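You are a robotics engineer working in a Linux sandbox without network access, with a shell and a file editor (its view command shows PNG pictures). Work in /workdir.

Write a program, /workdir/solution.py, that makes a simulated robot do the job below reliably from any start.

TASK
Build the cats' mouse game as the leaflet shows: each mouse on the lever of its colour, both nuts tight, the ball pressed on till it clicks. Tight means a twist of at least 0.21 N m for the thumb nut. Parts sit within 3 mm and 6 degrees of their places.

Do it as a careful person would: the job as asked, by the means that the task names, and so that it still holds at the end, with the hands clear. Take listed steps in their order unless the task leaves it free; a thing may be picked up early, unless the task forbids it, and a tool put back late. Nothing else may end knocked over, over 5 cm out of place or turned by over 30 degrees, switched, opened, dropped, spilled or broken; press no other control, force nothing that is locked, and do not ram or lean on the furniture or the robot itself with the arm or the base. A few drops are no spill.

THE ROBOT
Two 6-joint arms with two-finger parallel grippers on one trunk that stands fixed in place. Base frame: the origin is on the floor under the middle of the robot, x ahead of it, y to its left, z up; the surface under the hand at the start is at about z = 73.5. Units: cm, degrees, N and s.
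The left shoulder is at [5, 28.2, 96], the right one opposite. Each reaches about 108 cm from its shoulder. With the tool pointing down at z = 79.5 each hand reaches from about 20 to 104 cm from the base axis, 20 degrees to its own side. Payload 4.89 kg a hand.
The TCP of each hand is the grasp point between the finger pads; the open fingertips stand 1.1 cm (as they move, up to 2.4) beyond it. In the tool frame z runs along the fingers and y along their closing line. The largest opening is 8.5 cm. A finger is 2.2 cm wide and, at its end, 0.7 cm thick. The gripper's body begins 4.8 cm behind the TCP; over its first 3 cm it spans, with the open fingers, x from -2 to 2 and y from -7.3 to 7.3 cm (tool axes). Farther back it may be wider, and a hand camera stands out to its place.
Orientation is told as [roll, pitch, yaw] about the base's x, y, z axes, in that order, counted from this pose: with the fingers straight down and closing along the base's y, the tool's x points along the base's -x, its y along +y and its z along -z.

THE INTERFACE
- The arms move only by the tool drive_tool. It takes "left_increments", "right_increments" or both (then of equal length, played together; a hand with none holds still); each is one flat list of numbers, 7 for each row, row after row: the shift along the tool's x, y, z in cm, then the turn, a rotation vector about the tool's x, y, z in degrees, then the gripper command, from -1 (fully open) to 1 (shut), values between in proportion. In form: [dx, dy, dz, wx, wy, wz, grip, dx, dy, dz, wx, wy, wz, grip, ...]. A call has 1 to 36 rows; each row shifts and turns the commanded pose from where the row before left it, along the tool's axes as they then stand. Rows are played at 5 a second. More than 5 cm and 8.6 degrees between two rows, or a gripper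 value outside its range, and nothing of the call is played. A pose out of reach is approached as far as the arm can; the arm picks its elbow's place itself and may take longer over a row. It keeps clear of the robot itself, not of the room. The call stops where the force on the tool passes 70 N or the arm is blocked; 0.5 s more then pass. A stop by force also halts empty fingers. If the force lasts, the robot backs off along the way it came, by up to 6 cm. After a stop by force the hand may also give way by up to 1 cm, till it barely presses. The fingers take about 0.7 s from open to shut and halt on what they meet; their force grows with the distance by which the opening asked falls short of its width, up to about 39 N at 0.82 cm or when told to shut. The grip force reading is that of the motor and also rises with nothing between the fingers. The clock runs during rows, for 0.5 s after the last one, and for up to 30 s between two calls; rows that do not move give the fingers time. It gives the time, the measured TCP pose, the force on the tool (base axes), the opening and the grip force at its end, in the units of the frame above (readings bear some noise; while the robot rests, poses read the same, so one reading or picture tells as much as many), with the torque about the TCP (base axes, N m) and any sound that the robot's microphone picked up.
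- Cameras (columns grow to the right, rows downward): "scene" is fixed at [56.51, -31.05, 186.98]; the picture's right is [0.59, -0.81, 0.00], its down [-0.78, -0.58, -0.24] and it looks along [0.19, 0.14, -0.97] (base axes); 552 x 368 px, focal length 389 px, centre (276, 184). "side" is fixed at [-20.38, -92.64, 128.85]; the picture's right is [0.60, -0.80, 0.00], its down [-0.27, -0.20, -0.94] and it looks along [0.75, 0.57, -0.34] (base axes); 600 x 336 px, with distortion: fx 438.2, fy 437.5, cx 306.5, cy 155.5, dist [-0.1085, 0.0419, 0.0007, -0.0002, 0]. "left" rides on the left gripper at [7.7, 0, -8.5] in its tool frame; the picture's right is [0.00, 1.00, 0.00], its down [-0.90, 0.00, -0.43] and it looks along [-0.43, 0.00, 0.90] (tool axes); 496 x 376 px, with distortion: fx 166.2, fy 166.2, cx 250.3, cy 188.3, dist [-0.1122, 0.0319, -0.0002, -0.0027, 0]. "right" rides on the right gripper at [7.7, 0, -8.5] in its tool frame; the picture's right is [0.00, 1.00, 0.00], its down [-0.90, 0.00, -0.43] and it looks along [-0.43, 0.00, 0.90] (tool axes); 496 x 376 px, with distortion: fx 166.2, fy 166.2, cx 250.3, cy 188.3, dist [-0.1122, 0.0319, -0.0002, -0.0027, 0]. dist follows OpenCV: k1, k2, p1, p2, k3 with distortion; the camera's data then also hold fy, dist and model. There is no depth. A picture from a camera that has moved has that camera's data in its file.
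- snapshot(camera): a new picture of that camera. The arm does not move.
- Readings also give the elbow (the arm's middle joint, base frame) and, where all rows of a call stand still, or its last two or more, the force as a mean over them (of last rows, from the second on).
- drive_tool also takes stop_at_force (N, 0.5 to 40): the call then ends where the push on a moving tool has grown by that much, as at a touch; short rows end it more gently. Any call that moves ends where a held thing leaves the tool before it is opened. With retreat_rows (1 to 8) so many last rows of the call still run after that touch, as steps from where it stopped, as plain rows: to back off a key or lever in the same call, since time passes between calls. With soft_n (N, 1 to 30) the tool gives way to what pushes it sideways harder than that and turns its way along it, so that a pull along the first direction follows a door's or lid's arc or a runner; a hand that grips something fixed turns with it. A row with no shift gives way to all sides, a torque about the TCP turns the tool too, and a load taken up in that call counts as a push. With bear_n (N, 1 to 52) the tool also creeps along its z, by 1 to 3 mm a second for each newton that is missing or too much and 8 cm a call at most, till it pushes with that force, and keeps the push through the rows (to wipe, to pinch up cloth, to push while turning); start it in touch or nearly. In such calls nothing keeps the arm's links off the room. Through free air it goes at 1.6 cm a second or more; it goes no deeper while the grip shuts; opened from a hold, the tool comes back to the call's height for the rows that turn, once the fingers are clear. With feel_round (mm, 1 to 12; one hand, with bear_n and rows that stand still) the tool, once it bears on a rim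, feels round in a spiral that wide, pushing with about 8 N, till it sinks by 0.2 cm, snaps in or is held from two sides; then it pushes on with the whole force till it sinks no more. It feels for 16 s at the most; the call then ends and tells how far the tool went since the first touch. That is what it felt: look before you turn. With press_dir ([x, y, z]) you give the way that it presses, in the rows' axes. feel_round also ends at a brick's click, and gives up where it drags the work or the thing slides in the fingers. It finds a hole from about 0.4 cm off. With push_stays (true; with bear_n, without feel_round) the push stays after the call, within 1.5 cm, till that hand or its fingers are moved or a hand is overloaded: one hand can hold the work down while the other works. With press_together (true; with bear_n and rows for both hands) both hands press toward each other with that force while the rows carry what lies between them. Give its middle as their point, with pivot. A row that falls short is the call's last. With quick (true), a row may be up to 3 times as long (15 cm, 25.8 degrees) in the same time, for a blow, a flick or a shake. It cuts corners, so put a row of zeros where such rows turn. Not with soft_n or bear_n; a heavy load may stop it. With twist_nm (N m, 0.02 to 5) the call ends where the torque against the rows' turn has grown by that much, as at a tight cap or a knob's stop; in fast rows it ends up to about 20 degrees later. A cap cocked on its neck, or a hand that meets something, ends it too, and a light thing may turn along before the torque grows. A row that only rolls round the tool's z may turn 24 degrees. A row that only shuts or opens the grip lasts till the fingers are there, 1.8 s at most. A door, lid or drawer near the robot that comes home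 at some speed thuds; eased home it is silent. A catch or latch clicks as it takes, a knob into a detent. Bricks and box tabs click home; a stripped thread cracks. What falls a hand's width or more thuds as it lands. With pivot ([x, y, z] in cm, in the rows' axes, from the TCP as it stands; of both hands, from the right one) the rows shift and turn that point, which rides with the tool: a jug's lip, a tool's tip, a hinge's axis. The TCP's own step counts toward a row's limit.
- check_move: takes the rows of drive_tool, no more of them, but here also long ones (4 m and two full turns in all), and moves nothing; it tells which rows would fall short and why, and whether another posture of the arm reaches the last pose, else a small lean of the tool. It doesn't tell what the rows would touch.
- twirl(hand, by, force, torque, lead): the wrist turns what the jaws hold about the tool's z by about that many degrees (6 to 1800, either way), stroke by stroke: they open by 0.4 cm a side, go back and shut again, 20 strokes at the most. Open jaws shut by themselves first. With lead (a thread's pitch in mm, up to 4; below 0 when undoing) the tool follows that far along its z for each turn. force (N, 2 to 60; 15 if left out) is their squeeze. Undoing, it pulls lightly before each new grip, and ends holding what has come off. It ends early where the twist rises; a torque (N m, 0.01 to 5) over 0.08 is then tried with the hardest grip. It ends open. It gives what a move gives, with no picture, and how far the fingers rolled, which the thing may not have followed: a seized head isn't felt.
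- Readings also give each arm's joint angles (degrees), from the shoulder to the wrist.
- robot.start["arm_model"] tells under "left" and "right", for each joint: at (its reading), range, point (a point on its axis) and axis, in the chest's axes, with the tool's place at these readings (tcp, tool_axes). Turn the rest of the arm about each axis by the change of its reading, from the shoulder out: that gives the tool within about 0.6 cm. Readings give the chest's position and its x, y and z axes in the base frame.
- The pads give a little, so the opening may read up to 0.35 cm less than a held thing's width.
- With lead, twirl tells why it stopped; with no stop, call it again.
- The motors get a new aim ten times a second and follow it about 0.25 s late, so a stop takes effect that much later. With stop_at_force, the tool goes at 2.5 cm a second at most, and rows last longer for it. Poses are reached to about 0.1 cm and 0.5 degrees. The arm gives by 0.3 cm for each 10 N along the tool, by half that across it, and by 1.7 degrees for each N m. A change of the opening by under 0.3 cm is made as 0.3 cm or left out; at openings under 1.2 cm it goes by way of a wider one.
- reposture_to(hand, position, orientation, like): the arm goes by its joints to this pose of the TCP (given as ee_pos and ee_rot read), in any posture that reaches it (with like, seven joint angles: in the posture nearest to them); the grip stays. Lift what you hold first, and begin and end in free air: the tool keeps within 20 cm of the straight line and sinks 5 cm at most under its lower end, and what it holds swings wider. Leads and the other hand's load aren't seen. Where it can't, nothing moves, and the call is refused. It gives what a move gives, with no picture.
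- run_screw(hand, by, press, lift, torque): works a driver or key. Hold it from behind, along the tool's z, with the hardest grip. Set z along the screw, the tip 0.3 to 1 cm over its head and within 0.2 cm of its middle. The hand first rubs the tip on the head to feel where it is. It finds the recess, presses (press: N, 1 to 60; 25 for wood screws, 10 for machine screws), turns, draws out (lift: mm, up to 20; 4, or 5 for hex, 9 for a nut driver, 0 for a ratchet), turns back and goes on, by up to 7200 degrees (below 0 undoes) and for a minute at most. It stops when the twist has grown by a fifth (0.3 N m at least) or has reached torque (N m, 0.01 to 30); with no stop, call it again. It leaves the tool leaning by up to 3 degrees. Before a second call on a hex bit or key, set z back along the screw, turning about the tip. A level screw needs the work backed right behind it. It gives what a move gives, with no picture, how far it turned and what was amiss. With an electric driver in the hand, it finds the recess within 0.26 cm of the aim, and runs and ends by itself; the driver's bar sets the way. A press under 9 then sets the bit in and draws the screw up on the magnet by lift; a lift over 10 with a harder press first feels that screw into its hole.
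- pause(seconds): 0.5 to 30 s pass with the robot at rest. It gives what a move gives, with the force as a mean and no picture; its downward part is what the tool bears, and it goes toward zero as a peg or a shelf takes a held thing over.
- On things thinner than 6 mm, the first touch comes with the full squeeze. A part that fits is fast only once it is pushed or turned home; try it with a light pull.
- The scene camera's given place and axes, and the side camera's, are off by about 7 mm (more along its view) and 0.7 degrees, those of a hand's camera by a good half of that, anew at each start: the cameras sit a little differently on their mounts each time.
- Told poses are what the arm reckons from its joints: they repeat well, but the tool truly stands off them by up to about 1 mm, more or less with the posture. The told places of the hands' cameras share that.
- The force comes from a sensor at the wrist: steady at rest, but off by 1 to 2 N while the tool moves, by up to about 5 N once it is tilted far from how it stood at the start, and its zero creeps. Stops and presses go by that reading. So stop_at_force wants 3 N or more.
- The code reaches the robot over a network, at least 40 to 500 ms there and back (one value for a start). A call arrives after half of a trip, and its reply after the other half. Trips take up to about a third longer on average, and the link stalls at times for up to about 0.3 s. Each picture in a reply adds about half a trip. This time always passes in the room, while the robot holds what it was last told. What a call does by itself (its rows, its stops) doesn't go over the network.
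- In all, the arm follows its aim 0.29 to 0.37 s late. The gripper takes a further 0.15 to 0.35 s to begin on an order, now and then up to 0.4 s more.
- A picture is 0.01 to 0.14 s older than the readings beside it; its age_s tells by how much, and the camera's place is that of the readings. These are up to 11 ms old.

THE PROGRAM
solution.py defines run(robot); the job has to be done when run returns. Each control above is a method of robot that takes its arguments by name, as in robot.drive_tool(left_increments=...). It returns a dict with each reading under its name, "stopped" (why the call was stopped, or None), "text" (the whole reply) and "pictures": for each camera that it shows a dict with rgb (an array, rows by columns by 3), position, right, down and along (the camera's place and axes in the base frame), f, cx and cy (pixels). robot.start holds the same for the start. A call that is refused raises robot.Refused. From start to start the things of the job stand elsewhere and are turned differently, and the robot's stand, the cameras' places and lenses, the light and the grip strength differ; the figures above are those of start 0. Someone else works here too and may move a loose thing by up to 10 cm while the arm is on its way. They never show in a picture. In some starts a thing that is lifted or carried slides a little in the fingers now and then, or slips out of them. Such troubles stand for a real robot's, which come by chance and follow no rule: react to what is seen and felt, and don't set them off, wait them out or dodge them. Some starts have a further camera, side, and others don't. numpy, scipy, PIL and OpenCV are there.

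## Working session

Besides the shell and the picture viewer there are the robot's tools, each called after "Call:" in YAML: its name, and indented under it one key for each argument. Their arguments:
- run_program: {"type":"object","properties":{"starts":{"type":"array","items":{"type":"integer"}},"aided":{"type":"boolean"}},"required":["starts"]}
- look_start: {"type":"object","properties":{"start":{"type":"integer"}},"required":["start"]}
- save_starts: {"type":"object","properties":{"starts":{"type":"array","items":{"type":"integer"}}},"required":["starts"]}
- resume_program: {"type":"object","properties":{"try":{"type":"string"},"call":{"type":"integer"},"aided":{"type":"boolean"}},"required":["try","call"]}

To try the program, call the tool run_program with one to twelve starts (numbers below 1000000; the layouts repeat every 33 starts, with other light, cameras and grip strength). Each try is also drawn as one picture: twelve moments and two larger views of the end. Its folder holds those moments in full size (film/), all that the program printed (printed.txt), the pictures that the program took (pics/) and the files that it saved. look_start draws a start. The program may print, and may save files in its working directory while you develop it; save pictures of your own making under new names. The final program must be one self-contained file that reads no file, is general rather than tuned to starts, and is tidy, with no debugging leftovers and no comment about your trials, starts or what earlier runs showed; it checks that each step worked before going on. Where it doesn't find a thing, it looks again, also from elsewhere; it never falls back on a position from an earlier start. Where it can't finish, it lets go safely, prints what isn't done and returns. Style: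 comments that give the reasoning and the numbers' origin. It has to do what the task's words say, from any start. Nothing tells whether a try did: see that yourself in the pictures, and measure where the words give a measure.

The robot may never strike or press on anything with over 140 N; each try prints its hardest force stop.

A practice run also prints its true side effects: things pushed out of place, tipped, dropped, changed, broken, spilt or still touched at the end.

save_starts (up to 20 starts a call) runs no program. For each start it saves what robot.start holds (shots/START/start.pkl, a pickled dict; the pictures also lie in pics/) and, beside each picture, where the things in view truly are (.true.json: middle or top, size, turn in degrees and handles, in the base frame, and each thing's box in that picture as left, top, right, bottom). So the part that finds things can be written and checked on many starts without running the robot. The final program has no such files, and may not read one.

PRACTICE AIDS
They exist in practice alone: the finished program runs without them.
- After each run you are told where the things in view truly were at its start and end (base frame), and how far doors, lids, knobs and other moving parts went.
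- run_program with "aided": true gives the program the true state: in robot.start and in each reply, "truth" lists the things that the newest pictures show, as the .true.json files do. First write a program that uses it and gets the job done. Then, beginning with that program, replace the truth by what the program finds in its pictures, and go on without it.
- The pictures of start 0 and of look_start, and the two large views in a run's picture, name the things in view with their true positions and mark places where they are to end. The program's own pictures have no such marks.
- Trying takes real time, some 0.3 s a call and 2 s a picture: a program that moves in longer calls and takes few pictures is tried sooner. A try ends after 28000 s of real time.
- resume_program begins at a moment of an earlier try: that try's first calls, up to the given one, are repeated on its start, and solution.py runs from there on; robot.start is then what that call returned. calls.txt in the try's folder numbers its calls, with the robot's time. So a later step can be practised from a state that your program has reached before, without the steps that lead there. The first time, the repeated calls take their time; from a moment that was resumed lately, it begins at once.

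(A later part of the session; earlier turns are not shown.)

```bash
cd /workdir && cat src/45_scene.py src/50_arm.py
```

```text
# ----------------------------------------------------------------------------------------------
# The scene: what is where.
# ----------------------------------------------------------------------------------------------

TABLE = 73.5  # as the task gives it
BOARD = TABLE + 0.9  # the top of the loose board that the game lies on
# The board's edge is rounded, so it shows a little under the top. The table's front edge and its
# half width are told from the board's middle.
BOARD_SIZE = (17.4, 45.0)
BOARD_SHAPE = Shape().box((-17.4, 17.4), (-45, 45), (-0.9, -0.13), foot=0)
TABLE_FRONT, TABLE_SIDE = -23.35, 67.8

FLAT = (0.8, 0.8, 0.03, 0.1, 0.1, 4)  # the slack of a thing that is known to lie flat
LOOSE = (0.8, 0.8, 0.6, 8, 8, 8)  # and of one that may lean
SNUG = ("keeper", "block", "lid", "drum")  # their holes leave them under a millimetre of play


class Part(Body):
    def __init__(self, sort, colour):
        super().__init__(KINDS[sort].shape, None)
        self.sort, self.kind, self.colour = sort, KINDS[sort], colour
        self.name = f"{colour} {sort}"
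        self.rests = self.kind.rests  # the ways in which it may lie
        self.on_base = None  # its pose on the base, once it is built in
        self.merit, self.flat = 0.0, sort == "base"  # how well it was seen; whether it lies flat

    @property
    def centre(self):
        return apply(self.T, self.kind.middle)

    @property
    def lean(self):
        """The angle between its own upright and the room's."""
        return angle((self.T @ self.kind.same)[:, :3, 2], Z).min()


def depth_in(points, body):
    """How deep the points lie inside the body; below 0 outside."""
    points = apply(inv(body.T), points)
    return np.max([-(points @ planes[:, :3].T + planes[:, 3]).max(1)
                   for planes, _, _ in body.shape.solids], axis=0)


class Scene:
    def __init__(self):
        self.board, self.base = Body(BOARD_SHAPE, None, FLAT), Part("base", "beech")
        # Big and plain ones come first: what they explain is not mistaken for a smaller part.
        self.parts = [Part(*entry) for entry in [
            ("lid", "cheese"), ("keeper", "brown"), ("wall", "white"),
            *(("lever", colour) for colour in LANES), *[("drum", "teal")] * 2,
            *[("drum", "beige")] * 2, *[("block", "white")] * 2, ("ball", "pink"),
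            *[("nut", "brass")] * 2, *(("mouse", colour) for colour in LANES)]]

    def bodies(self, *but, near=None, radius=30):
        """The things whose places are known."""
        known = [b for b in (self.base, *self.parts) if b not in but and b.T is not None]
        return [b for b in known if near is None or b.held
                or np.linalg.norm(b.T[:2, 3] - near[:2]) < radius + b.kind.size]

    def move_base(self, T):
        self.base.T = T
        for part in self.parts:
            if part.on_base is not None:
                part.T = T @ part.on_base

    def fit_game(self, T, slack, views, blurs, trials=()):
        """Fits the base from pose T on, as one body with the parts that sit on it without play.
        `trials` are fitted along, in place of their parts."""
        snug = [p for p in self.parts if p.on_base is not None and p.sort in SNUG]
        shape = Shape().join(self.base.shape, np.eye(4))
        for part in snug:
            shape.join(part.shape, part.on_base)
        game = Body(shape, T, slack)
        fit([game, *trials], views, self.bodies(self.base, *snug, *(t.part for t in trials)), blurs)
        return game

    def floor(self, points):
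        """The height of the board or the table under the points; 0 beside the table."""
        x, y, _ = np.moveaxis(apply(inv(self.board.T), points), -1, 0)
        return np.select([(abs(x) < BOARD_SIZE[0]) & (abs(y) < BOARD_SIZE[1]),
                          (x > TABLE_FRONT) & (abs(y) < TABLE_SIDE)], [BOARD, TABLE], 0)

    def at_back(self, points):
        """Whether points lie behind the board, where the leaflet and the basket stand."""
        x, y, _ = np.moveaxis(apply(inv(self.board.T), points), -1, 0)
        return (x > BOARD_SIZE[0] + 2) & (y > -33)

    def at_cabinet(self, points):
        """Whether points lie by the tall cabinet, whose side is some 15 from the table's left end."""
        x, y, _ = np.moveaxis(apply(inv(self.board.T), points), -1, 0)
        return (x > TABLE_FRONT - 4) & (y > TABLE_SIDE + 10)

    def over_base(self, point, margin=0):
        return all(abs(apply(inv(self.base.T), point)[:2]) < np.add((10, 18), margin))

    def judge(self, part, T, views, slack=LOOSE, blurs=(3, 1.5, 0.9)):
        """Fits the part from pose T on; returns the fitted body and how well it is borne out."""
        body = Body(part.shape, T, slack)
        others = self.bodies(part, near=T[:3, 3], radius=12)
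        if not views:
            return body, 0.0
        fit([body], views, others, blurs)
        if part.kind.round:  # its outline says nothing of its spin
            body.T = pose(body.T[:3, 3], swing(T[:3, 2], body.T[:3, 2]) @ T[:3, :3])
        fill = colour_share(body, part.colour, views, others)
        body.fill = fill  # DBG
        # A wrong fit often takes a smaller thing for a far one, which then lies in the table.
        sunk = self.floor(apply(body.T, part.kind.middle)) - apply(body.T, part.shape.cloud)[:, 2].min()
        return body, (body.support * min(fill / 0.5, 1) * min(body.seen / 12, 1)
                      * np.interp(sunk, (1.1, 2), (1, 0.4)))

    def find(self, part, overhead, least=0.3, floors=(TABLE, BOARD)):
        """Looks for a part in a view from above, and sets its pose if it is there."""
        guesses = [] if part.T is None else [part.T]
        scores = []
        for score, T in proposals(part, overhead, floors):
            points = apply(T, part.shape.cloud[::5])
            if self.at_back(T[:3, 3]) or any(np.mean(depth_in(points, b) > -0.3) > 0.2
                                             for b in self.bodies(part, near=T[:3, 3], radius=5) if not b.held):
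                continue
            if len(scores) == 8 or score < 0.5 * max(scores, default=0):
                break
            scores.append(score)
            guesses.append(T)
        fits = [self.judge(part, T, best_views(overhead.views, apply(T, part.kind.middle), 4))
                for T in guesses]
        body, part.merit = max(fits, key=lambda entry: entry[1], default=(None, 0))
        if part.kind.size < 5 and 0.2 < part.merit < 0.7:  # it may lean steeply on something
            middle = apply(body.T, part.kind.middle)
            fits += [self.judge(part, turned(body.T, 40 * axis, middle),
                                best_views(overhead.views, middle, 4)) for axis in ring(8)]
            body, part.merit = max(fits, key=lambda entry: entry[1])
        part.log = [(0, *f) for f in fits]  # DBG
        if part.merit < least:
            return False
        part.T = body.T
        views = best_views(overhead.views, part.centre, 4)
        if part.sort == "ball":
            T = pointing(part, views, self.bodies(part, near=part.centre, radius=12))
            body, part.merit = self.judge(part, T, views)
            part.T = body.T
        part.flat = self.settle(part, views)
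        return True

    def find_near(self, part, views):
        """Looks where the part was, then as far around as someone may have moved it."""
        floors = [TABLE, BOARD]
        if self.over_base(part.centre, 4):
            floors += [BOARD + z for z in (PLATE, 2.8, 4.2, 5.9, 8.1)]  # it may lie on the game
        for radius, least in (4, 0.6), (15, 0.45):
            reach = radius + part.kind.size
            if self.find(part, Overhead(views, part.centre[:2] - reach, part.centre[:2] + reach),
                         least, floors):
                return True
        part.T = None
        return False

    def settle(self, part, views):
        """If the part rests flat on the board or the table, that fixes its height and tilt."""
        floor = self.floor(apply(part.T, part.shape.cloud)).max()
        for rest, _ in part.rests:
            up = (part.T @ part.kind.same)[:, :3, :3] @ rest[2, :3]
            if part.kind.round:  # it may have rolled
                axes = (part.T @ part.kind.same)[:, :3, 2]
                across = unit(Z - axes * axes[:, 2:])
                up = axes * rest[2, 2] + across * np.sqrt(max(1 - rest[2, 2] ** 2, 0))
            R = swing(max(up, key=lambda v: v[2]), Z) @ part.T[:3, :3]
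            T = pose(part.centre - R @ part.kind.middle, R)
            T[2, 3] = floor - (part.shape.cloud @ R[2]).min()
            points = apply(T, part.shape.cloud)
            gaps = (points - apply(part.T, part.shape.cloud))[:, 2]
            # With no neighbour or edge to lean on it must lie flat, whatever shadows suggest.
            free = np.ptp(self.floor(points)) == 0 and all(
                depth_in(points, b).max() < -0.3
                for b in self.bodies(part, near=T[:3, 3], radius=13) if not b.held)
            if np.abs(gaps).max() < (0.7 if free else 0.45) and apart(T, part.T)[1] < 6 + 4 * free:
                flat, merit = self.judge(part, T, views, FLAT, (1.5, 0.9))
                if merit > (0.7 if free else 0.9) * part.merit:
                    part.T = flat.T
                    return True
        return False

    def find_base(self, views):
        """Finds the board and the base, and with them how the cameras sit on the hands."""
        overhead = Overhead(views, (56, -90), (122, 76))

        def middle(axis, edges):
            """Where the long straight edges across this axis match their known spacing."""
            lines = [np.roll(overhead.layer(z)[1][..., 0].mean(1 - axis) * (1 - 2 * axis),
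                             -round(offset / CELL)) for offset, z in edges]
            return overhead.low[axis] + CELL * np.argmax(gaussian_filter1d(sum(lines), 1.5))

        x, y = BOARD_SIZE
        self.board.T = pose((
            middle(0, [(TABLE_FRONT, TABLE), (-x, BOARD), (x, BOARD)]),
            middle(1, [(-TABLE_SIDE, TABLE), (-y, BOARD), (y, BOARD), (TABLE_SIDE, TABLE)]), BOARD))
        guesses = [T for _, T in proposals(self.base, overhead, [BOARD])
                   if self.floor(T[:3, 3]) == BOARD]
        fits = [self.judge(self.base, T, best_views(views, T[:3, 3], 3), FLAT)[0]
                for T in guesses[:8]]
        if not fits:
            return False
        self.base.T = max(fits, key=lambda body: body.support * min(body.seen / 300, 1)).T
        self.calibrate(views)
        fit([self.board], views, [self.base])
        return min(self.base.support, self.board.support) > 0.5

    def calibrate(self, views):
        """Fits how the cameras sit on the hands: only then do views from all sides agree."""
        near = [v for v in views if abs(v.eye[1, 3] - self.base.T[1, 3]) < 34]
        self.base.T = pose((*self.base.T[:2, 3], BOARD), turn(Z, heading(self.base.T)))
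        self.base.slack = np.array((1, 1, 0.003, 0.02, 0.02, 4))
        fit([self.base], near, (), (4, 2.5, 1.5, 1), dict.fromkeys(v.camera for v in near))

    def find_parts(self, views):
        middle = self.board.T[:2, 3]
        overhead = Overhead(views, middle - (29, TABLE_SIDE), middle + (30, TABLE_SIDE))
        for least in 0.65, 0.3:  # a doubtful find must not take the place of a sure one
            for part in self.parts:
                if part.T is None:
                    self.find(part, overhead, least)

    def find_again(self, views):
        """Forgets the loose parts that are no longer seen in their places, and seeks them."""
        self.find_base_near(views)
        for part in self.bodies(self.base):
            if part.on_base is None and not part.held and self.judge(
                    part, part.T, best_views(views, part.centre, 4))[1] < 0.45:
                part.T = None
        self.find_parts(views)

    def find_base_near(self, views):
        """Follows the base where it was nudged, or finds it as far off as it may have been put."""
        before = self.base.T

        def tried(T):
            self.move_base(T)
            # Where it overhangs the board, it may dip by half a degree.
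            body = self.fit_game(T, (0.8, 0.8, 0.05, 0.3, 0.3, 4), best_views(views, T[:3, 3], 4),
                                 (6, 3, 1.5, 0.8))
            return body.support * min(body.seen / 100, 1), body.T

        fits = [tried(before)]
        if fits[0][0] < 0.62:
            overhead = Overhead(views, before[:2, 3] - 32, before[:2, 3] + 32)
            fits += [tried(T) for T in [
                T for _, T in proposals(self.base, overhead, [BOARD])
                if apart(T, before)[0] < 14 and apart(T, before)[1] < 70][:5]]
        support, T = max(fits, key=lambda entry: entry[0])
        log("base", T[:3, 3], rotvec(T[:3, :3]), np.array([f[0] for f in fits]))  # DBG
        self.move_base(T if support > 0.5 else before)
        return support > 0.5
# ----------------------------------------------------------------------------------------------
# The arms.
# ----------------------------------------------------------------------------------------------

DOWN = np.diag([-1.0, 1.0, -1.0])  # the tool at roll, pitch and yaw 0
OPEN = 8.5
STRETCH = 0.992  # the elbow is still bent by 15 degrees


def tool_pose(at, angles=(0, 0, 0)):
    return pose(at, Rotation.from_euler("xyz", angles, degrees=True).as_matrix() @ DOWN)


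def angles_of(T):
    return Rotation.from_matrix(T[:3, :3] @ DOWN).as_euler("xyz", degrees=True)


def line(A, B, step, angle_step=8.4):
    """Poses from A (left out) to B. Roll, pitch and yaw change evenly, so the wrist never goes
    round the back, where its joint ends."""
    a, b = angles_of(A), angles_of(B)
    roll, pitch, yaw = abs(b - a)
    count = int(max(np.linalg.norm(B[:3, 3] - A[:3, 3]) / step,
                    np.hypot(roll + yaw, pitch) / angle_step)) + 1
    return [tool_pose(A[:3, 3] + s * (B[:3, 3] - A[:3, 3]), a + s * (b - a))
            for s in np.arange(1, count + 1) / count]


class Arm:
    """One arm: where its links go, how it is driven, and its camera."""

    # Link lengths from arm_model: upper arm, forearm, sideways step, wrist link, wrist to TCP.
    UPPER, FORE, SIDE, WRIST, HAND = 42.5, 39.2, 13.3, 10.0, 24.2

    def __init__(self, robot, name):
        self.robot, self.name, self.side = robot, name, 1 if name == "left" else -1
        self.reply, self.camera, self.clicked = robot.start, Camera(), False
        self.shoulder = (np.array(robot.start["chest position"]) + np.array(
            robot.start["arm_model"][name]["point"][0]) @ np.array(robot.start["chest axes"]))
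        self.aim, self.asked = self.tool, OPEN  # the commanded pose and opening
        self.shunned = []  # tool poses at which the present step has gone wrong

    def read(self, key):
        return np.array(self.reply[f"{self.name}_{key}"], float)

    @property
    def tool(self):
        return tool_pose(self.read("ee_pos"), self.read("ee_rot"))

    @property
    def opening(self):
        return float(self.read("width"))

    def posture(self, T):
        """For tool poses: the stretch of the arm (1 is straight), the last joint's angle, and
        the points that its wrist and forearm run through."""
        along = T[..., :3, 2]
        wrist = T[..., :3, 3] - self.HAND * along
        x, y, _ = np.moveaxis(wrist - self.shoulder, -1, 0)
        bearing = np.arctan2(y, x) + self.side * np.arcsin(np.minimum(self.SIDE / np.hypot(x, y), 1))
        across = np.stack([-np.sin(bearing), np.cos(bearing), 0 * bearing], -1)
        link = unit(np.cross(along, across))
        bend = wrist - self.WRIST * link
        end = bend + self.side * self.SIDE * across
        roll = np.degrees(np.arctan2(-np.sum(link * T[..., :3, 1], -1),
                                     -np.sum(link * T[..., :3, 0], -1)))
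        stretch = np.linalg.norm(end - self.shoulder, axis=-1) / (self.UPPER + self.FORE)
        return stretch, roll, [wrist, bend, (bend + end) / 2, end,
                               *(end + k * unit(self.shoulder - end) for k in (8, 16, 24))]

    def within_reach(self, T):
        """T, drawn in toward the shoulder if it is too far out."""
        for _ in range(3):
            excess = max(self.posture(T)[0] - STRETCH, 0) * (self.UPPER + self.FORE)
            T = shifted(T, excess * unit((self.shoulder - T[:3, 3]) * (1, 1, 0)))
        return T

    def rows(self, path):
        rows, last = [], self.aim
        for T in path:
            step = inv(last) @ T
            rows += [*step[:3, 3], *rotvec(step[:3, :3]), 1 - 2 * self.asked / OPEN]
            last = T
        return [float(value) for value in rows]

    def note(self, reply, goal):
        """Keeps the commanded pose: by reckoning, which has no noise, unless the tool is elsewhere."""
        self.reply = reply
        self.clicked |= any(sound in str(reply.get("heard")) for sound in ("snap", "click"))
        distance, turning = apart(goal, self.tool)
        self.aim = self.tool if reply["stopped"] or distance > 0.15 or turning > 0.6 else goal

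    def play(self, path, **options):
        """Drives through the poses; returns why it was stopped, or None."""
        for first in range(0, len(path), 36):
            piece = path[first:first + 36]
            self.note(self.robot.drive_tool(**{f"{self.name}_increments": self.rows(piece)},
                                            **options), piece[-1])
            if self.reply["stopped"]:
                break
        return self.reply["stopped"]

    def go(self, *goals, step=4.0, **options):
        path = [self.aim]
        for goal in goals:
            path += line(path[-1], goal, step)
        return self.play(path[1:], **options)

    def grip(self, opening):
        self.asked = float(np.clip(opening, 0, OPEN))
        for _ in range(3):  # a thing that shifts between the pads ends the call early
            if not self.play([self.aim] * 2):
                break
        return self.opening

    def look(self):
        picture = self.robot.snapshot(camera=self.name)["pictures"][self.name]
        self.camera.places.append(apply(inv(self.tool), picture["position"]))
        return View(picture, self.camera, self.opening)
```

```bash
cd /workdir && cat src/60_plan.py src/65_steps.py
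```

```text
# ----------------------------------------------------------------------------------------------
# Planning: which hand takes a part how, so that it can also put it where it is to go.
# ----------------------------------------------------------------------------------------------

RISE = 5.0  # this far over its hold on a loose part the hand is clear of it


def surface(corners, step):
    """Points about a step apart all over a convex solid."""
    points = [corners]
    for a, b, c in corners[ConvexHull(corners).simplices]:
        n = int(max(np.linalg.norm(v) for v in (a - b, b - c, c - a)) / step * 1.5) + 1
        points.append([(i * a + j * b + (n - i - j) * c) / n
                       for i in range(n + 1) for j in range(n + 1 - i)])
    points = np.vstack(points)
    kept = np.unique(np.round(points / step), axis=0, return_index=True)[1]
    return np.r_[corners, points[kept]]


@lru_cache(maxsize=None)
def hand_points(opening):
    """Points on the fingers, and on the rest of the hand."""
    solids = gripper(opening).corners + HAND_BACK.corners
    return (np.vstack([surface(c, 0.35) for c in solids[:2]]),
            np.vstack([surface(c, 1.0) for c in solids[2:]]))


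class Ground:
    """The height of everything, seen from above. A hand that is clear of it can go straight up."""

    CELL, LOW, HIGH = 0.2, np.array((36, -96)), np.array((128, 92))

    def __init__(self, scene, *but, extra=()):
        self.grid = np.moveaxis(np.mgrid[self.LOW[0]:self.HIGH[0]:self.CELL,
                                         self.LOW[1]:self.HIGH[1]:self.CELL, 0:1], 0, -1)[:, :, 0]
        # The leaflet, the tallest thing at the back, is 27 high.
        self.top = np.where(scene.at_back(self.grid), TABLE + 28, scene.floor(self.grid))
        self.top[scene.at_cabinet(self.grid)] = 250
        self.top, self.widened = self.top.astype(np.float32), {}
        for body in (*scene.bodies(*but), *extra):
            if not body.held:
                self.add(body)

    def cells(self, points):
        cells = np.round((points[..., :2] - self.LOW) / self.CELL).astype(int)
        return tuple(np.moveaxis(np.clip(cells, 0, np.array(self.top.shape) - 1), -1, 0))

    def add(self, body):
        for (planes, _, _), corners in zip(body.shape.solids, body.shape.corners):
            i, j = self.cells(apply(body.T, corners))
            window = np.s_[i.min():i.max() + 1, j.min():j.max() + 1]
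            normals = planes[:, :3] @ body.T[:3, :3].T
            room = 0.05 - planes[:, 3] - (self.grid[window] - body.T[:3, 3]) @ normals.T
            limit = room / (normals[:, 2] + 1e-9)
            rising = normals[:, 2] + 1e-9 > 0
            top, bottom = limit[..., rising].min(-1), limit[..., ~rising].max(-1)
            self.top[window] = np.maximum(self.top[window], np.where(top > bottom, top - 0.05, 0))

    def highest(self, points, within):
        if within not in self.widened:
            size = 2 * round(abs(within) / self.CELL) + 1
            form = cv2.getStructuringElement(cv2.MORPH_ELLIPSE if size < 12 else cv2.MORPH_RECT,
                                             (size, size))
            self.widened[within] = (cv2.dilate if within > 0 else cv2.erode)(self.top, form)
        return self.widened[within][self.cells(points)]

    def gap(self, points, within):
        """How far the points can sink before they meet what lies within that distance of them."""
        return np.min(points[:, 2] - self.highest(points, within))

    def room(self, arm, tool, opening, wary=0.0):
        """How far the hand can sink, keeping 0.1 cm under the fingers and 0.6 under the rest."""
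        fingers, rest = hand_points(round(opening, 1))
        return min(self.gap(apply(tool, fingers), 0.2 + wary) - 0.1,
                   self.gap(apply(tool, rest), 0.8 + wary) - 0.6,
                   self.gap(np.array(arm.posture(tool)[2]), 5) - 5.5)


@lru_cache(maxsize=None)
def grips_of(kind):
    """Tool poses in the part's frame, with the widths there and a cost for a hold that is
    shallow or far from the middle."""
    tools, widths, costs = [], [], []
    for point, closing, width in kind.grips:
        for side in (closing, -closing):
            for tilt in range(-120, 121, 5):
                along = turn(side, tilt) @ -Z
                R = np.array([np.cross(side, along), side, along]).T
                for depth in kind.depths:
                    tools.append(pose(point - (finger_reach(width) - depth) * along, R))
                    widths.append(width)
                    costs.append(0.8 * (max(kind.depths) - depth) / np.ptp(kind.depths)
                                 + 0.4 * np.linalg.norm(np.subtract(point, kind.grips[0][0])))
    return np.array(tools), np.array(widths), np.array(costs)


class Holds:
    """The ways in which the hands can hold a part at one of some poses, and rise from there."""

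    def __init__(self, arms, kind, poses, ground, rise=RISE, steepest=56):
        self.arms, self.ground, self.checked = arms, ground, {}
        self.grips, self.widths, _ = grips_of(kind)
        self.poses = np.reshape(np.array(poses)[:, None] @ kind.same, (-1, 4, 4))
        self.tools = self.poses[:, None] @ self.grips
        tilt = np.degrees(np.arccos(np.clip(-self.tools[..., 2, 2], -1, 1)))
        yaw = np.degrees(np.arctan2(-self.tools[..., 0, 1], self.tools[..., 1, 1]))
        # Fingers close level, or nearly so, or the lower one would have to get under the part.
        usable = (tilt <= steepest) & (abs(self.tools[..., 2, 1]) < 0.26) & (abs(yaw) < 170)
        tools = self.tools[usable]
        raised = tools + pose(rise * Z) - np.eye(4)
        self.costs = np.full((len(arms), *usable.shape), np.inf)
        for costs, arm in zip(self.costs, arms):
            stretch, roll, _ = arm.posture(tools)
            stretch = np.maximum(stretch, arm.posture(raised)[0])
            cost = (tilt[usable] / 40 + (roll / 150) ** 2 + 25 * np.maximum(stretch - 0.965, 0)
                    + 6 * abs(tools[:, 2, 1]))
            for T in arm.shunned:
                cost += 1.5 * np.exp(-np.sum(((tools - T)[:, :3] / (0.5, 0.5, 0.5, 3)) ** 2, (1, 2)))
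            costs[usable] = np.where((stretch < STRETCH) & (abs(roll) < 160), cost, np.inf)
        self.bounds = self.costs.min(1)

    def hands(self):
        """The arms that have any hold here."""
        return [arm for a, arm in enumerate(self.arms)
                if any(self.best(a, g)[0] < np.inf for g in np.argsort(self.bounds[a]))]

    def best(self, a, g):
        """For arm a and grip g: the cost, the part's pose and the opening to come or go with."""
        if (a, g) not in self.checked:
            best, arm, width = (np.inf, None, None), self.arms[a], self.widths[g]
            for k in np.argsort(self.costs[a, :, g]):
                cost, tool = self.costs[a, k, g], self.tools[k, g]
                if cost >= best[0]:
                    break
                if self.ground.room(arm, tool, width) < 0:
                    continue
                for spare, wary, penalty in (1.6, 0.4, 0), (1.2, 0, 0.4), (0.6, 0, 1.0):
                    if (cost + penalty < best[0]
                            and self.ground.room(arm, tool, width + spare, wary) >= 0):
                        best = cost + penalty, self.poses[k], width + spare
            self.checked[a, g] = best
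        return self.checked[a, g]


Move = namedtuple("Move", "cost arm grip width start wide goal release")


def plan_move(kind, take, put):
    """The cheapest move from one Holds to another, or None."""
    shallow = grips_of(kind)[2]
    bounds, best = take.bounds + put.bounds + shallow, None
    for a, g in zip(*np.unravel_index(np.argsort(bounds, axis=None), bounds.shape)):
        if bounds[a, g] >= (best.cost if best else np.inf):
            break
        end = put.best(a, g)
        if end[0] < np.inf:
            start = take.best(a, g)
            cost = start[0] + end[0] + shallow[g]
            if cost < (best.cost if best else np.inf):
                best = Move(cost, take.arms[a], take.grips[g], take.widths[g], *start[1:], *end[1:])
    return best


def free_spots(scene, ground, part, rest):
    """For each spot where the part can rest so: its poses there, and how crowded they are."""
    spots = scene.board.T[:3, 3] + np.mgrid[-20:18:2.0, -64:65:2.0, 0:1].reshape(3, -1).T
    spots[:, 2] = scene.floor(spots)
    poses = np.array([pose(rot=turn(Z, yaw)) @ rest for yaw in part.kind.yaws(rest, 15)])
    crowding = []
    for T in poses:
        points = apply(T, part.shape.cloud[::3]) + spots[:, None]
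        free = ((ground.highest(points, 1.6).max(1) < spots[:, 2] + 0.1)
                & (ground.highest(points, -1.0).min(1) > spots[:, 2] - 0.1)
                & (ground.highest(points, -3.0).min(1) > TABLE - 0.1))
        crowded = sum(ground.highest(points, r).max(1) > BOARD + 0.3 for r in (3, 4.5, 6))
        crowding.append(np.where(free, crowded, np.inf))
    return [(pose(spot) @ poses[row == row.min()], row.min())
            for spot, row in zip(spots, np.transpose(crowding)) if row.min() < np.inf]


def plan_rest(scene, ground, part, take, onward=None):
    """The best move that stands the part upright on a free spot, if at all possible on one from
    which it can go on to the Holds `onward`; failing that, one that lays it there on its side."""
    for rest, _ in part.kind.rests[:2]:
        move = plan_spot(scene, ground, part, rest, take, onward)
        if move:
            return move
        onward = None
    return None


def plan_spot(scene, ground, part, rest, take, onward):
    spots, crews = free_spots(scene, ground, part, rest), [h.hands() for h in (take, onward) if h]
    if not spots or not all(crews):
        return None
    places = np.array([poses[0][:3, 3] for poses, _ in spots])
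    aim = np.mean([h.poses[0, :3, 3] for h in (take, onward) if h], axis=0)
    drawback = np.linalg.norm(places - aim, axis=1) / 30 + [0.8 * crowded for _, crowded in spots]
    # The spots are tried in the order of a rough guess, with the hand straight down on them.
    tools = np.array([pose(place + 3 * Z, DOWN) for place in places])
    guess = drawback + sum(25 * np.maximum(np.min([arm.posture(tools)[0] for arm in crew], 0), 0.96)
                           for crew in crews)
    best = None
    for count in range(20):
        k = np.argmin(guess)
        guess += 1.5 * (np.linalg.norm(places - places[k], axis=1) < 7)
        move = plan_move(part.kind, take, Holds(take.arms, part.kind, spots[k][0], ground))
        if move:
            cost = move.cost + drawback[k]
            if onward:
                then = plan_move(part.kind, Holds(take.arms, part.kind, [move.goal], ground), onward)
                cost += 2 * then.cost if then else 50
            if not best or cost < best.cost:
                best = move._replace(cost=cost)
        if count > 3 and best and best.cost < 50:
            break
    return best
# ----------------------------------------------------------------------------------------------
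# The leaflet's steps 2 to 10.
# ----------------------------------------------------------------------------------------------

# at: the part's origin on the base; entry: how far above that it first meets its peg or slot.
Step = namedtuple("Step", "sort colour at entry")

STEPS = [
    *(Step("lever", colour, (AXLE_X + 1.3, y, 2.82), 1.9) for colour, y in LANES.items()),
    Step("keeper", "brown", (AXLE_X, MIDDLE, 5.3), 1.5),
    *(Step("mouse", colour, (STUD_X, y, 4.02), 1.5) for colour, y in LANES.items()),
    *(Step("block", "white", (STUD_X, y, 4.18), 7.8) for y in ENDS),
    Step("wall", "white", (WALL_X, MIDDLE, 4.18), 0.8),
    Step("lid", "cheese", (STUD_X, MIDDLE, 7.58), 2.25),
    *(Step("nut", "brass", (STUD_X, y, 9.18), 1.0) for y in ENDS),
    *(Step("drum", colour, (*POST, 3.4 + 4 * k), 17.4 - 4 * k)
      for k, colour in enumerate(("beige", "teal", "beige", "teal"))),
    Step("ball", "pink", (*POST, 20.5), 1.2),
]
```

```bash
cd /workdir && cat src/70_hands.py
```

```text
# ----------------------------------------------------------------------------------------------
# Handling: looking, taking and setting down.
# ----------------------------------------------------------------------------------------------

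TOUCH = 4  # N; the force reading is off by 1 to 2 N while the tool moves


class Setback(Exception):
    """Something did not go as planned, and the step is to be tried again."""


class Hands:
    def __init__(self, robot):
        self.robot, self.scene = robot, Scene()
        self.arms = [Arm(robot, "left"), Arm(robot, "right")]
        # The part in the working hand, the move that it was taken for, and its width in the grip.
        self.held, self.move, self.width = None, None, 0
        self.attempt, self.chance = 0, np.random.default_rng(0)

    def nearest(self, point):
        return min(self.arms, key=lambda arm: arm.posture(pose(point, DOWN))[0])

    def park(self, arm):
        """Beside the robot and short of the table, the hand is out of the other one's way."""
        home = tool_pose((48, 46 * arm.side, 106))
        if apart(arm.aim, home)[0] > 2:
            self.fly(arm, home)

    def travel(self, arm, goal):
        self.park(next(other for other in self.arms if other is not arm))
        self.fly(arm, goal)

    def route(self, arm, goal):
        """The way across to over the goal. It keeps a held part low and, where it can, off the
        game and away from the table's edge: what slips out shall not fall far or be hard to get."""
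        scene, ground, start = self.scene, Ground(self.scene), arm.aim
        points = np.vstack(hand_points(round(max(arm.asked, arm.opening), 1)))[::3]
        if self.held:
            points = np.r_[points, apply(self.held.T, self.held.shape.cloud[::2])]

        def lack(T):
            """How much higher it has to be. A loose part may be anywhere by now; none is over 5.6."""
            spots = apply(T, points)
            return max(1 - ground.gap(spots, 2.4), BOARD + 6.6 - spots[:, 2].min(),
                       6 - ground.gap(np.array(arm.posture(T)[2]), 5), 0)

        def way(bend, share):
            """Bent aside by so much at that share of its length; never steeper than 3 in 2."""
            path = [start, *line(start, goal, 3.0)]
            out = np.interp(np.linspace(0, 1, len(path)), (0, share, 1), (0, bend, 0))
            aside = unit(np.cross((goal - start)[:3, 3], Z))
            path = [shifted(T, k * aside + (min(start[2, 3], goal[2, 3]) - T[2, 3]) * Z)
                    for T, k in zip(path, out)]
            gone = np.r_[0, np.cumsum([sum(apart(a, b) / np.array((1, 3)))
                                       for a, b in zip(path, path[1:])])]
            slope = 1.5 * np.maximum(abs(gone - gone[:, None]) - 4, 0)
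            for _ in range(3):  # raised, a pose may be out of reach, and drawn in it may be too low
                path = [arm.within_reach(T) for T in path]
                tops = np.array([T[2, 3] + lack(T) for T in path])
                tops[[0, -1]] = np.maximum(tops[[0, -1]], (start[2, 3], goal[2, 3]))
                path = [shifted(T, (z - T[2, 3]) * Z) for T, z in zip(path, (tops - slope).max(1))]
            spots = np.array([T[:3, 3] for T in path])
            edge = apply(inv(scene.board.T), spots)[:, 0] - TABLE_FRONT
            risk = (spots[:, 2] - BOARD + 8 * np.array([scene.over_base(p, 1) for p in spots])
                    + 2 * np.maximum(9 - edge, 0))
            return risk[1:] @ np.diff(gone), [arm.within_reach(T) for T in path]

        far = self.held and np.linalg.norm((goal - start)[:2, 3]) > 10
        bends = product((-12, -8, -4, 4, 8, 12), (0.35, 0.65)) if far else ()
        return min((way(*bend) for bend in ((0, 0.5), *bends)), key=lambda entry: entry[0])[1]

    def fly(self, arm, goal):
        """Goes up, across and down."""
        if self.scene.base.T is None:  # the first looks are all taken from above the post's height
            arm.go(goal, goal)
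            return
        across = self.route(arm, goal)
        # The arm lags and would cut the corners, so it waits there.
        up, down = ([arm.within_reach(T) for T in line(a, b, 3.0)] if apart(a, b)[0] > 0.5 else []
                    for a, b in ((arm.aim, across[0]), (across[-1], goal)))
        stopped = arm.go(*up, *up[-1:], *across, *across[-1:] * bool(down), *down, step=4.9)
        self.check_hold(arm)
        if stopped:
            raise Setback(f"the {arm.name} arm was stopped on its way: {stopped}")

    def check_hold(self, arm):
        if self.held and (abs(arm.opening - self.width) > 0.6
                          or "left the tool" in (arm.reply["stopped"] or "")):
            part, self.held = self.held, None
            part.T, part.held = arm.tool @ part.T, False
            part.T[2, 3] = BOARD + 1
            raise Setback(f"the {part.name} is not in the fingers")

    def look_at(self, arm, point, earlier=(), distance=17, but=None):
        """Takes a picture of the point, from a side that the earlier views leave open."""
        ground, options = Ground(self.scene), []
        covers = [b for b in self.scene.bodies(but, near=point, radius=12) if not b.held]
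        around = point + 1.2 * ring(8) + 0.5 * Z
        sight = turn(X, -8) @ Z  # just ahead of the fingers
        for lean, yaw, more in product((0, 15, 30, 45), range(-120, 121, 30), (0, 5, 11)):
            R = turn(Y, -lean) @ turn(Z, yaw) @ DOWN
            tool = pose(point - R @ apply(MOUNT, (distance + more) * sight), R)
            eye, (stretch, roll, _) = (tool @ MOUNT)[:3, 3], arm.posture(tool)
            parallax = min([50, *(angle(eye - point, v.eye[:3, 3] - point) for v in earlier)])
            cost = more / 8 + lean / 50 - parallax / 15 + apart(tool, arm.aim)[1] / 200
            cost += 3 * sum(hidden(around, eye, b.shape, b.T, 0).mean() for b in covers)
            cost += 500 * max(stretch - STRETCH, 0) + 50 * (abs(roll) > 160)
            cost += self.chance.uniform(0, min(self.attempt, 2))  # after a setback, from elsewhere
            options.append((cost, tool))
        tools = [arm.within_reach(tool) for _, tool in sorted(options, key=lambda entry: entry[0])]
        high = arm.within_reach(shifted(tools[0], 20 * Z))
        arm.asked = OPEN
        self.travel(arm, next((T for T in tools if ground.room(arm, T, OPEN, 1.6) > 2
                               and T[2, 3] > BOARD + 7.5), high))
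        return arm.look()

    def survey(self):
        """Pictures of all that the arms can reach: a near row leaning forward, then a far one."""
        views = []
        for arm in self.arms:
            arm.asked = OPEN
            # The forearm runs 13 outboard of the hand, and on the left a tall cabinet stands near.
            outer, inner = (39, 2) if arm.side > 0 else (-62, -14)
            for x, y, z, pitch in [*((68, y, 97, -12) for y in np.linspace(outer, inner, 3)),
                                   *((80, y, 99, 0) for y in np.linspace(inner, outer, 4))]:
                self.travel(arm, tool_pose((x, y, z), (0, pitch, 0)))
                views.append(arm.look())
        return views

    def first_look(self):
        """Finds the base, learns from it how the cameras sit, and finds the parts."""
        views = self.survey()
        if not self.scene.find_base(views):
            self.scene.base.T = None
            raise Setback("the base was not found")
        x, y, _ = self.scene.base.T[:3, 3]
        for arm in self.arms[::-1]:
            for angles in (0, 0, 65), (0, -35, 0), (0, 0, -65):
                place = (min(x - 9, 79), arm.side * max(arm.side * (y + 2), -2), 99)
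                self.travel(arm, tool_pose(place, angles))
                views.append(arm.look())
        self.scene.calibrate(views)
        self.scene.find_parts(views)

    def inspect(self, part):
        """Two close looks from different sides tell just how a loose part lies."""
        for _ in range(3):
            if part.T is None:
                self.scene.find_again(self.survey())
            if part.T is None:
                continue
            point, arm, views = part.centre, self.nearest(part.centre), []
            for _ in range(2):
                views.append(self.look_at(arm, point, views, but=part))
            if self.scene.find_near(part, views) and np.linalg.norm(part.centre - point) < 3:
                if part.sort == "mouse":
                    part.T = facing(part, views)
                return views
        raise Setback(f"the {part.name} was not found")

    def take(self, part, move, views):
        """Takes the part as planned, after a last look from just above it."""
        arm, grip = move.arm, inv(part.T) @ move.start @ move.grip
        self.move = move
        views = ([v for v in views if v.camera is arm.camera]
                 or [self.look_at(arm, part.centre, but=part)])
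        closing = (part.T @ grip)[:3, 1]
        back = RISE * unit(Z - closing * closing[2])
        arm.asked = move.wide
        self.travel(arm, shifted(part.T @ grip, back))
        arm.grip(move.wide)
        views.append(arm.look())
        slack = (0.3, 0.3, 0.02, 0.2, 0.2, 3) if part.flat else (0.3, 0.3, 0.3, 4, 4, 4)
        body, _ = self.scene.judge(part, part.T, views, slack, (2, 1.2, 0.8))
        # Only its edges count here: in the hand's shadow the colour is lost.
        merit = self.scene.judge(part, body.T, views[-1:], ARM_SLACK, (1.2,))[0].support
        if part.sort == "mouse" and part.lean < 5:
            body.T = facing(body, views)
        log("take", part.name, arm.name, "angles", angles_of(body.T @ grip), "shift", body.T[:3, 3] - part.T[:3, 3], f"{apart(body.T, part.T)[1]:.1f}deg merit {merit:.2f}")  # DBG
        if merit < 0.5 or apart(body.T, part.T)[0] > 0.6 or apart(body.T, part.T)[1] > 15:
            raise Setback(f"the {part.name} is not where it was")
        tool = body.T @ grip
        arm.go(shifted(tool, back * 0.9))
        stopped = arm.go(tool, step=0.5, stop_at_force=TOUCH)
        if stopped and apart(arm.tool, tool)[0] > 0.25:
            arm.go(shifted(tool, back))
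            raise Setback(f"the fingers met something beside the {part.name}")
        # A hard grip would squeeze the ball's bore oval, and then it would not go on its pin.
        width = move.width - 0.3 * part.kind.soft
        arm.grip(width if part.kind.soft else 0)
        log("   width", arm.opening, move.width, "off", (inv(arm.tool) @ tool)[:3, 3], rotvec((inv(arm.tool) @ tool)[:3, :3]), "F", arm.read("ft_force"), stopped)  # DBG
        if abs(width - arm.opening) > 0.4:
            arm.grip(move.wide)
            arm.go(shifted(tool, back))
            raise Setback(f"the {part.name} was not gripped as planned")
        # The pads centre the part; along them it is off by as much as the arm fell short.
        part.T = pose((inv(arm.tool) @ tool)[:3, 3] * (1, 0, 1)) @ inv(move.grip)
        self.held, self.width, part.held = part, arm.opening, True
        # What lies on the game may be caught in it, and the game must not come up with it.
        if part is not self.scene.base and self.scene.over_base(tool[:3, 3]) and arm.go(
                shifted(arm.aim, 1.5 * Z), step=0.3, stop_at_force=6):
            self.check_hold(arm)
            arm.go(tool)
            self.release(arm, move.wide)
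            raise Setback(f"the {part.name} is caught")

    def release(self, arm, opening, rise=RISE):
        part, self.held = self.held, None
        part.T, part.held = arm.tool @ part.T, False
        arm.grip(opening)
        arm.go(arm.within_reach(shifted(arm.aim, rise * Z)), step=1.5)

    def set_down(self, place):
        """Lowers the held part till it touches; returns how far over the place that was."""
        arm, tool = self.move.arm, place @ inv(self.held.T)
        self.travel(arm, shifted(tool, RISE * Z))
        arm.go(shifted(tool, -0.6 * Z), step=0.5, stop_at_force=TOUCH)
        self.check_hold(arm)
        log("   set down", arm.tool[:3, 3] - tool[:3, 3], bool(arm.reply["stopped"]))  # DBG
        return arm.tool[2, 3] - tool[2, 3]

    def put_back(self):
        self.set_down(self.move.start)
        self.release(self.move.arm, self.move.wide)

    def shift(self, part, move, views):
        """Moves a part to a free spot."""
        self.take(part, move, views)
        if self.set_down(move.goal) < 1:
            self.release(move.arm, move.release)
        else:  # something has been put there meanwhile
            self.put_back()
            self.scene.find_again(self.survey())

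    def holds_on(self, part, keep_clear=(), depth=0):
        """Looks at a loose part; returns the views and the holds on it. If there are none, a
        neighbour that hems it in is moved first."""
        for _ in range(3):
            views = self.inspect(part)
            take = Holds(self.arms, part.kind, [part.T], Ground(self.scene, part))
            if take.hands():
                return views, take
            cloud = apply(part.T, part.shape.cloud)
            near = [p for p in self.scene.bodies(part, self.scene.base, *keep_clear,
                                                 near=part.centre, radius=10) if p.on_base is None]
            if not near or depth > 1:
                break
            self.put_aside(max(near, key=lambda p: depth_in(cloud, p).max() + 99 * bool(Holds(
                self.arms, part.kind, [part.T], Ground(self.scene, part, p)).hands())),
                (*keep_clear, part), depth + 1)
        raise Setback(f"the fingers have no room at the {part.name}")

    def put_aside(self, part, keep_clear, depth=0):
        views, take = self.holds_on(part, keep_clear, depth)
        move = plan_rest(self.scene, Ground(self.scene, part, extra=keep_clear), part, take)
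        if not move:
            raise Setback(f"there is no free spot for the {part.name}")
        self.shift(part, move, views)
```

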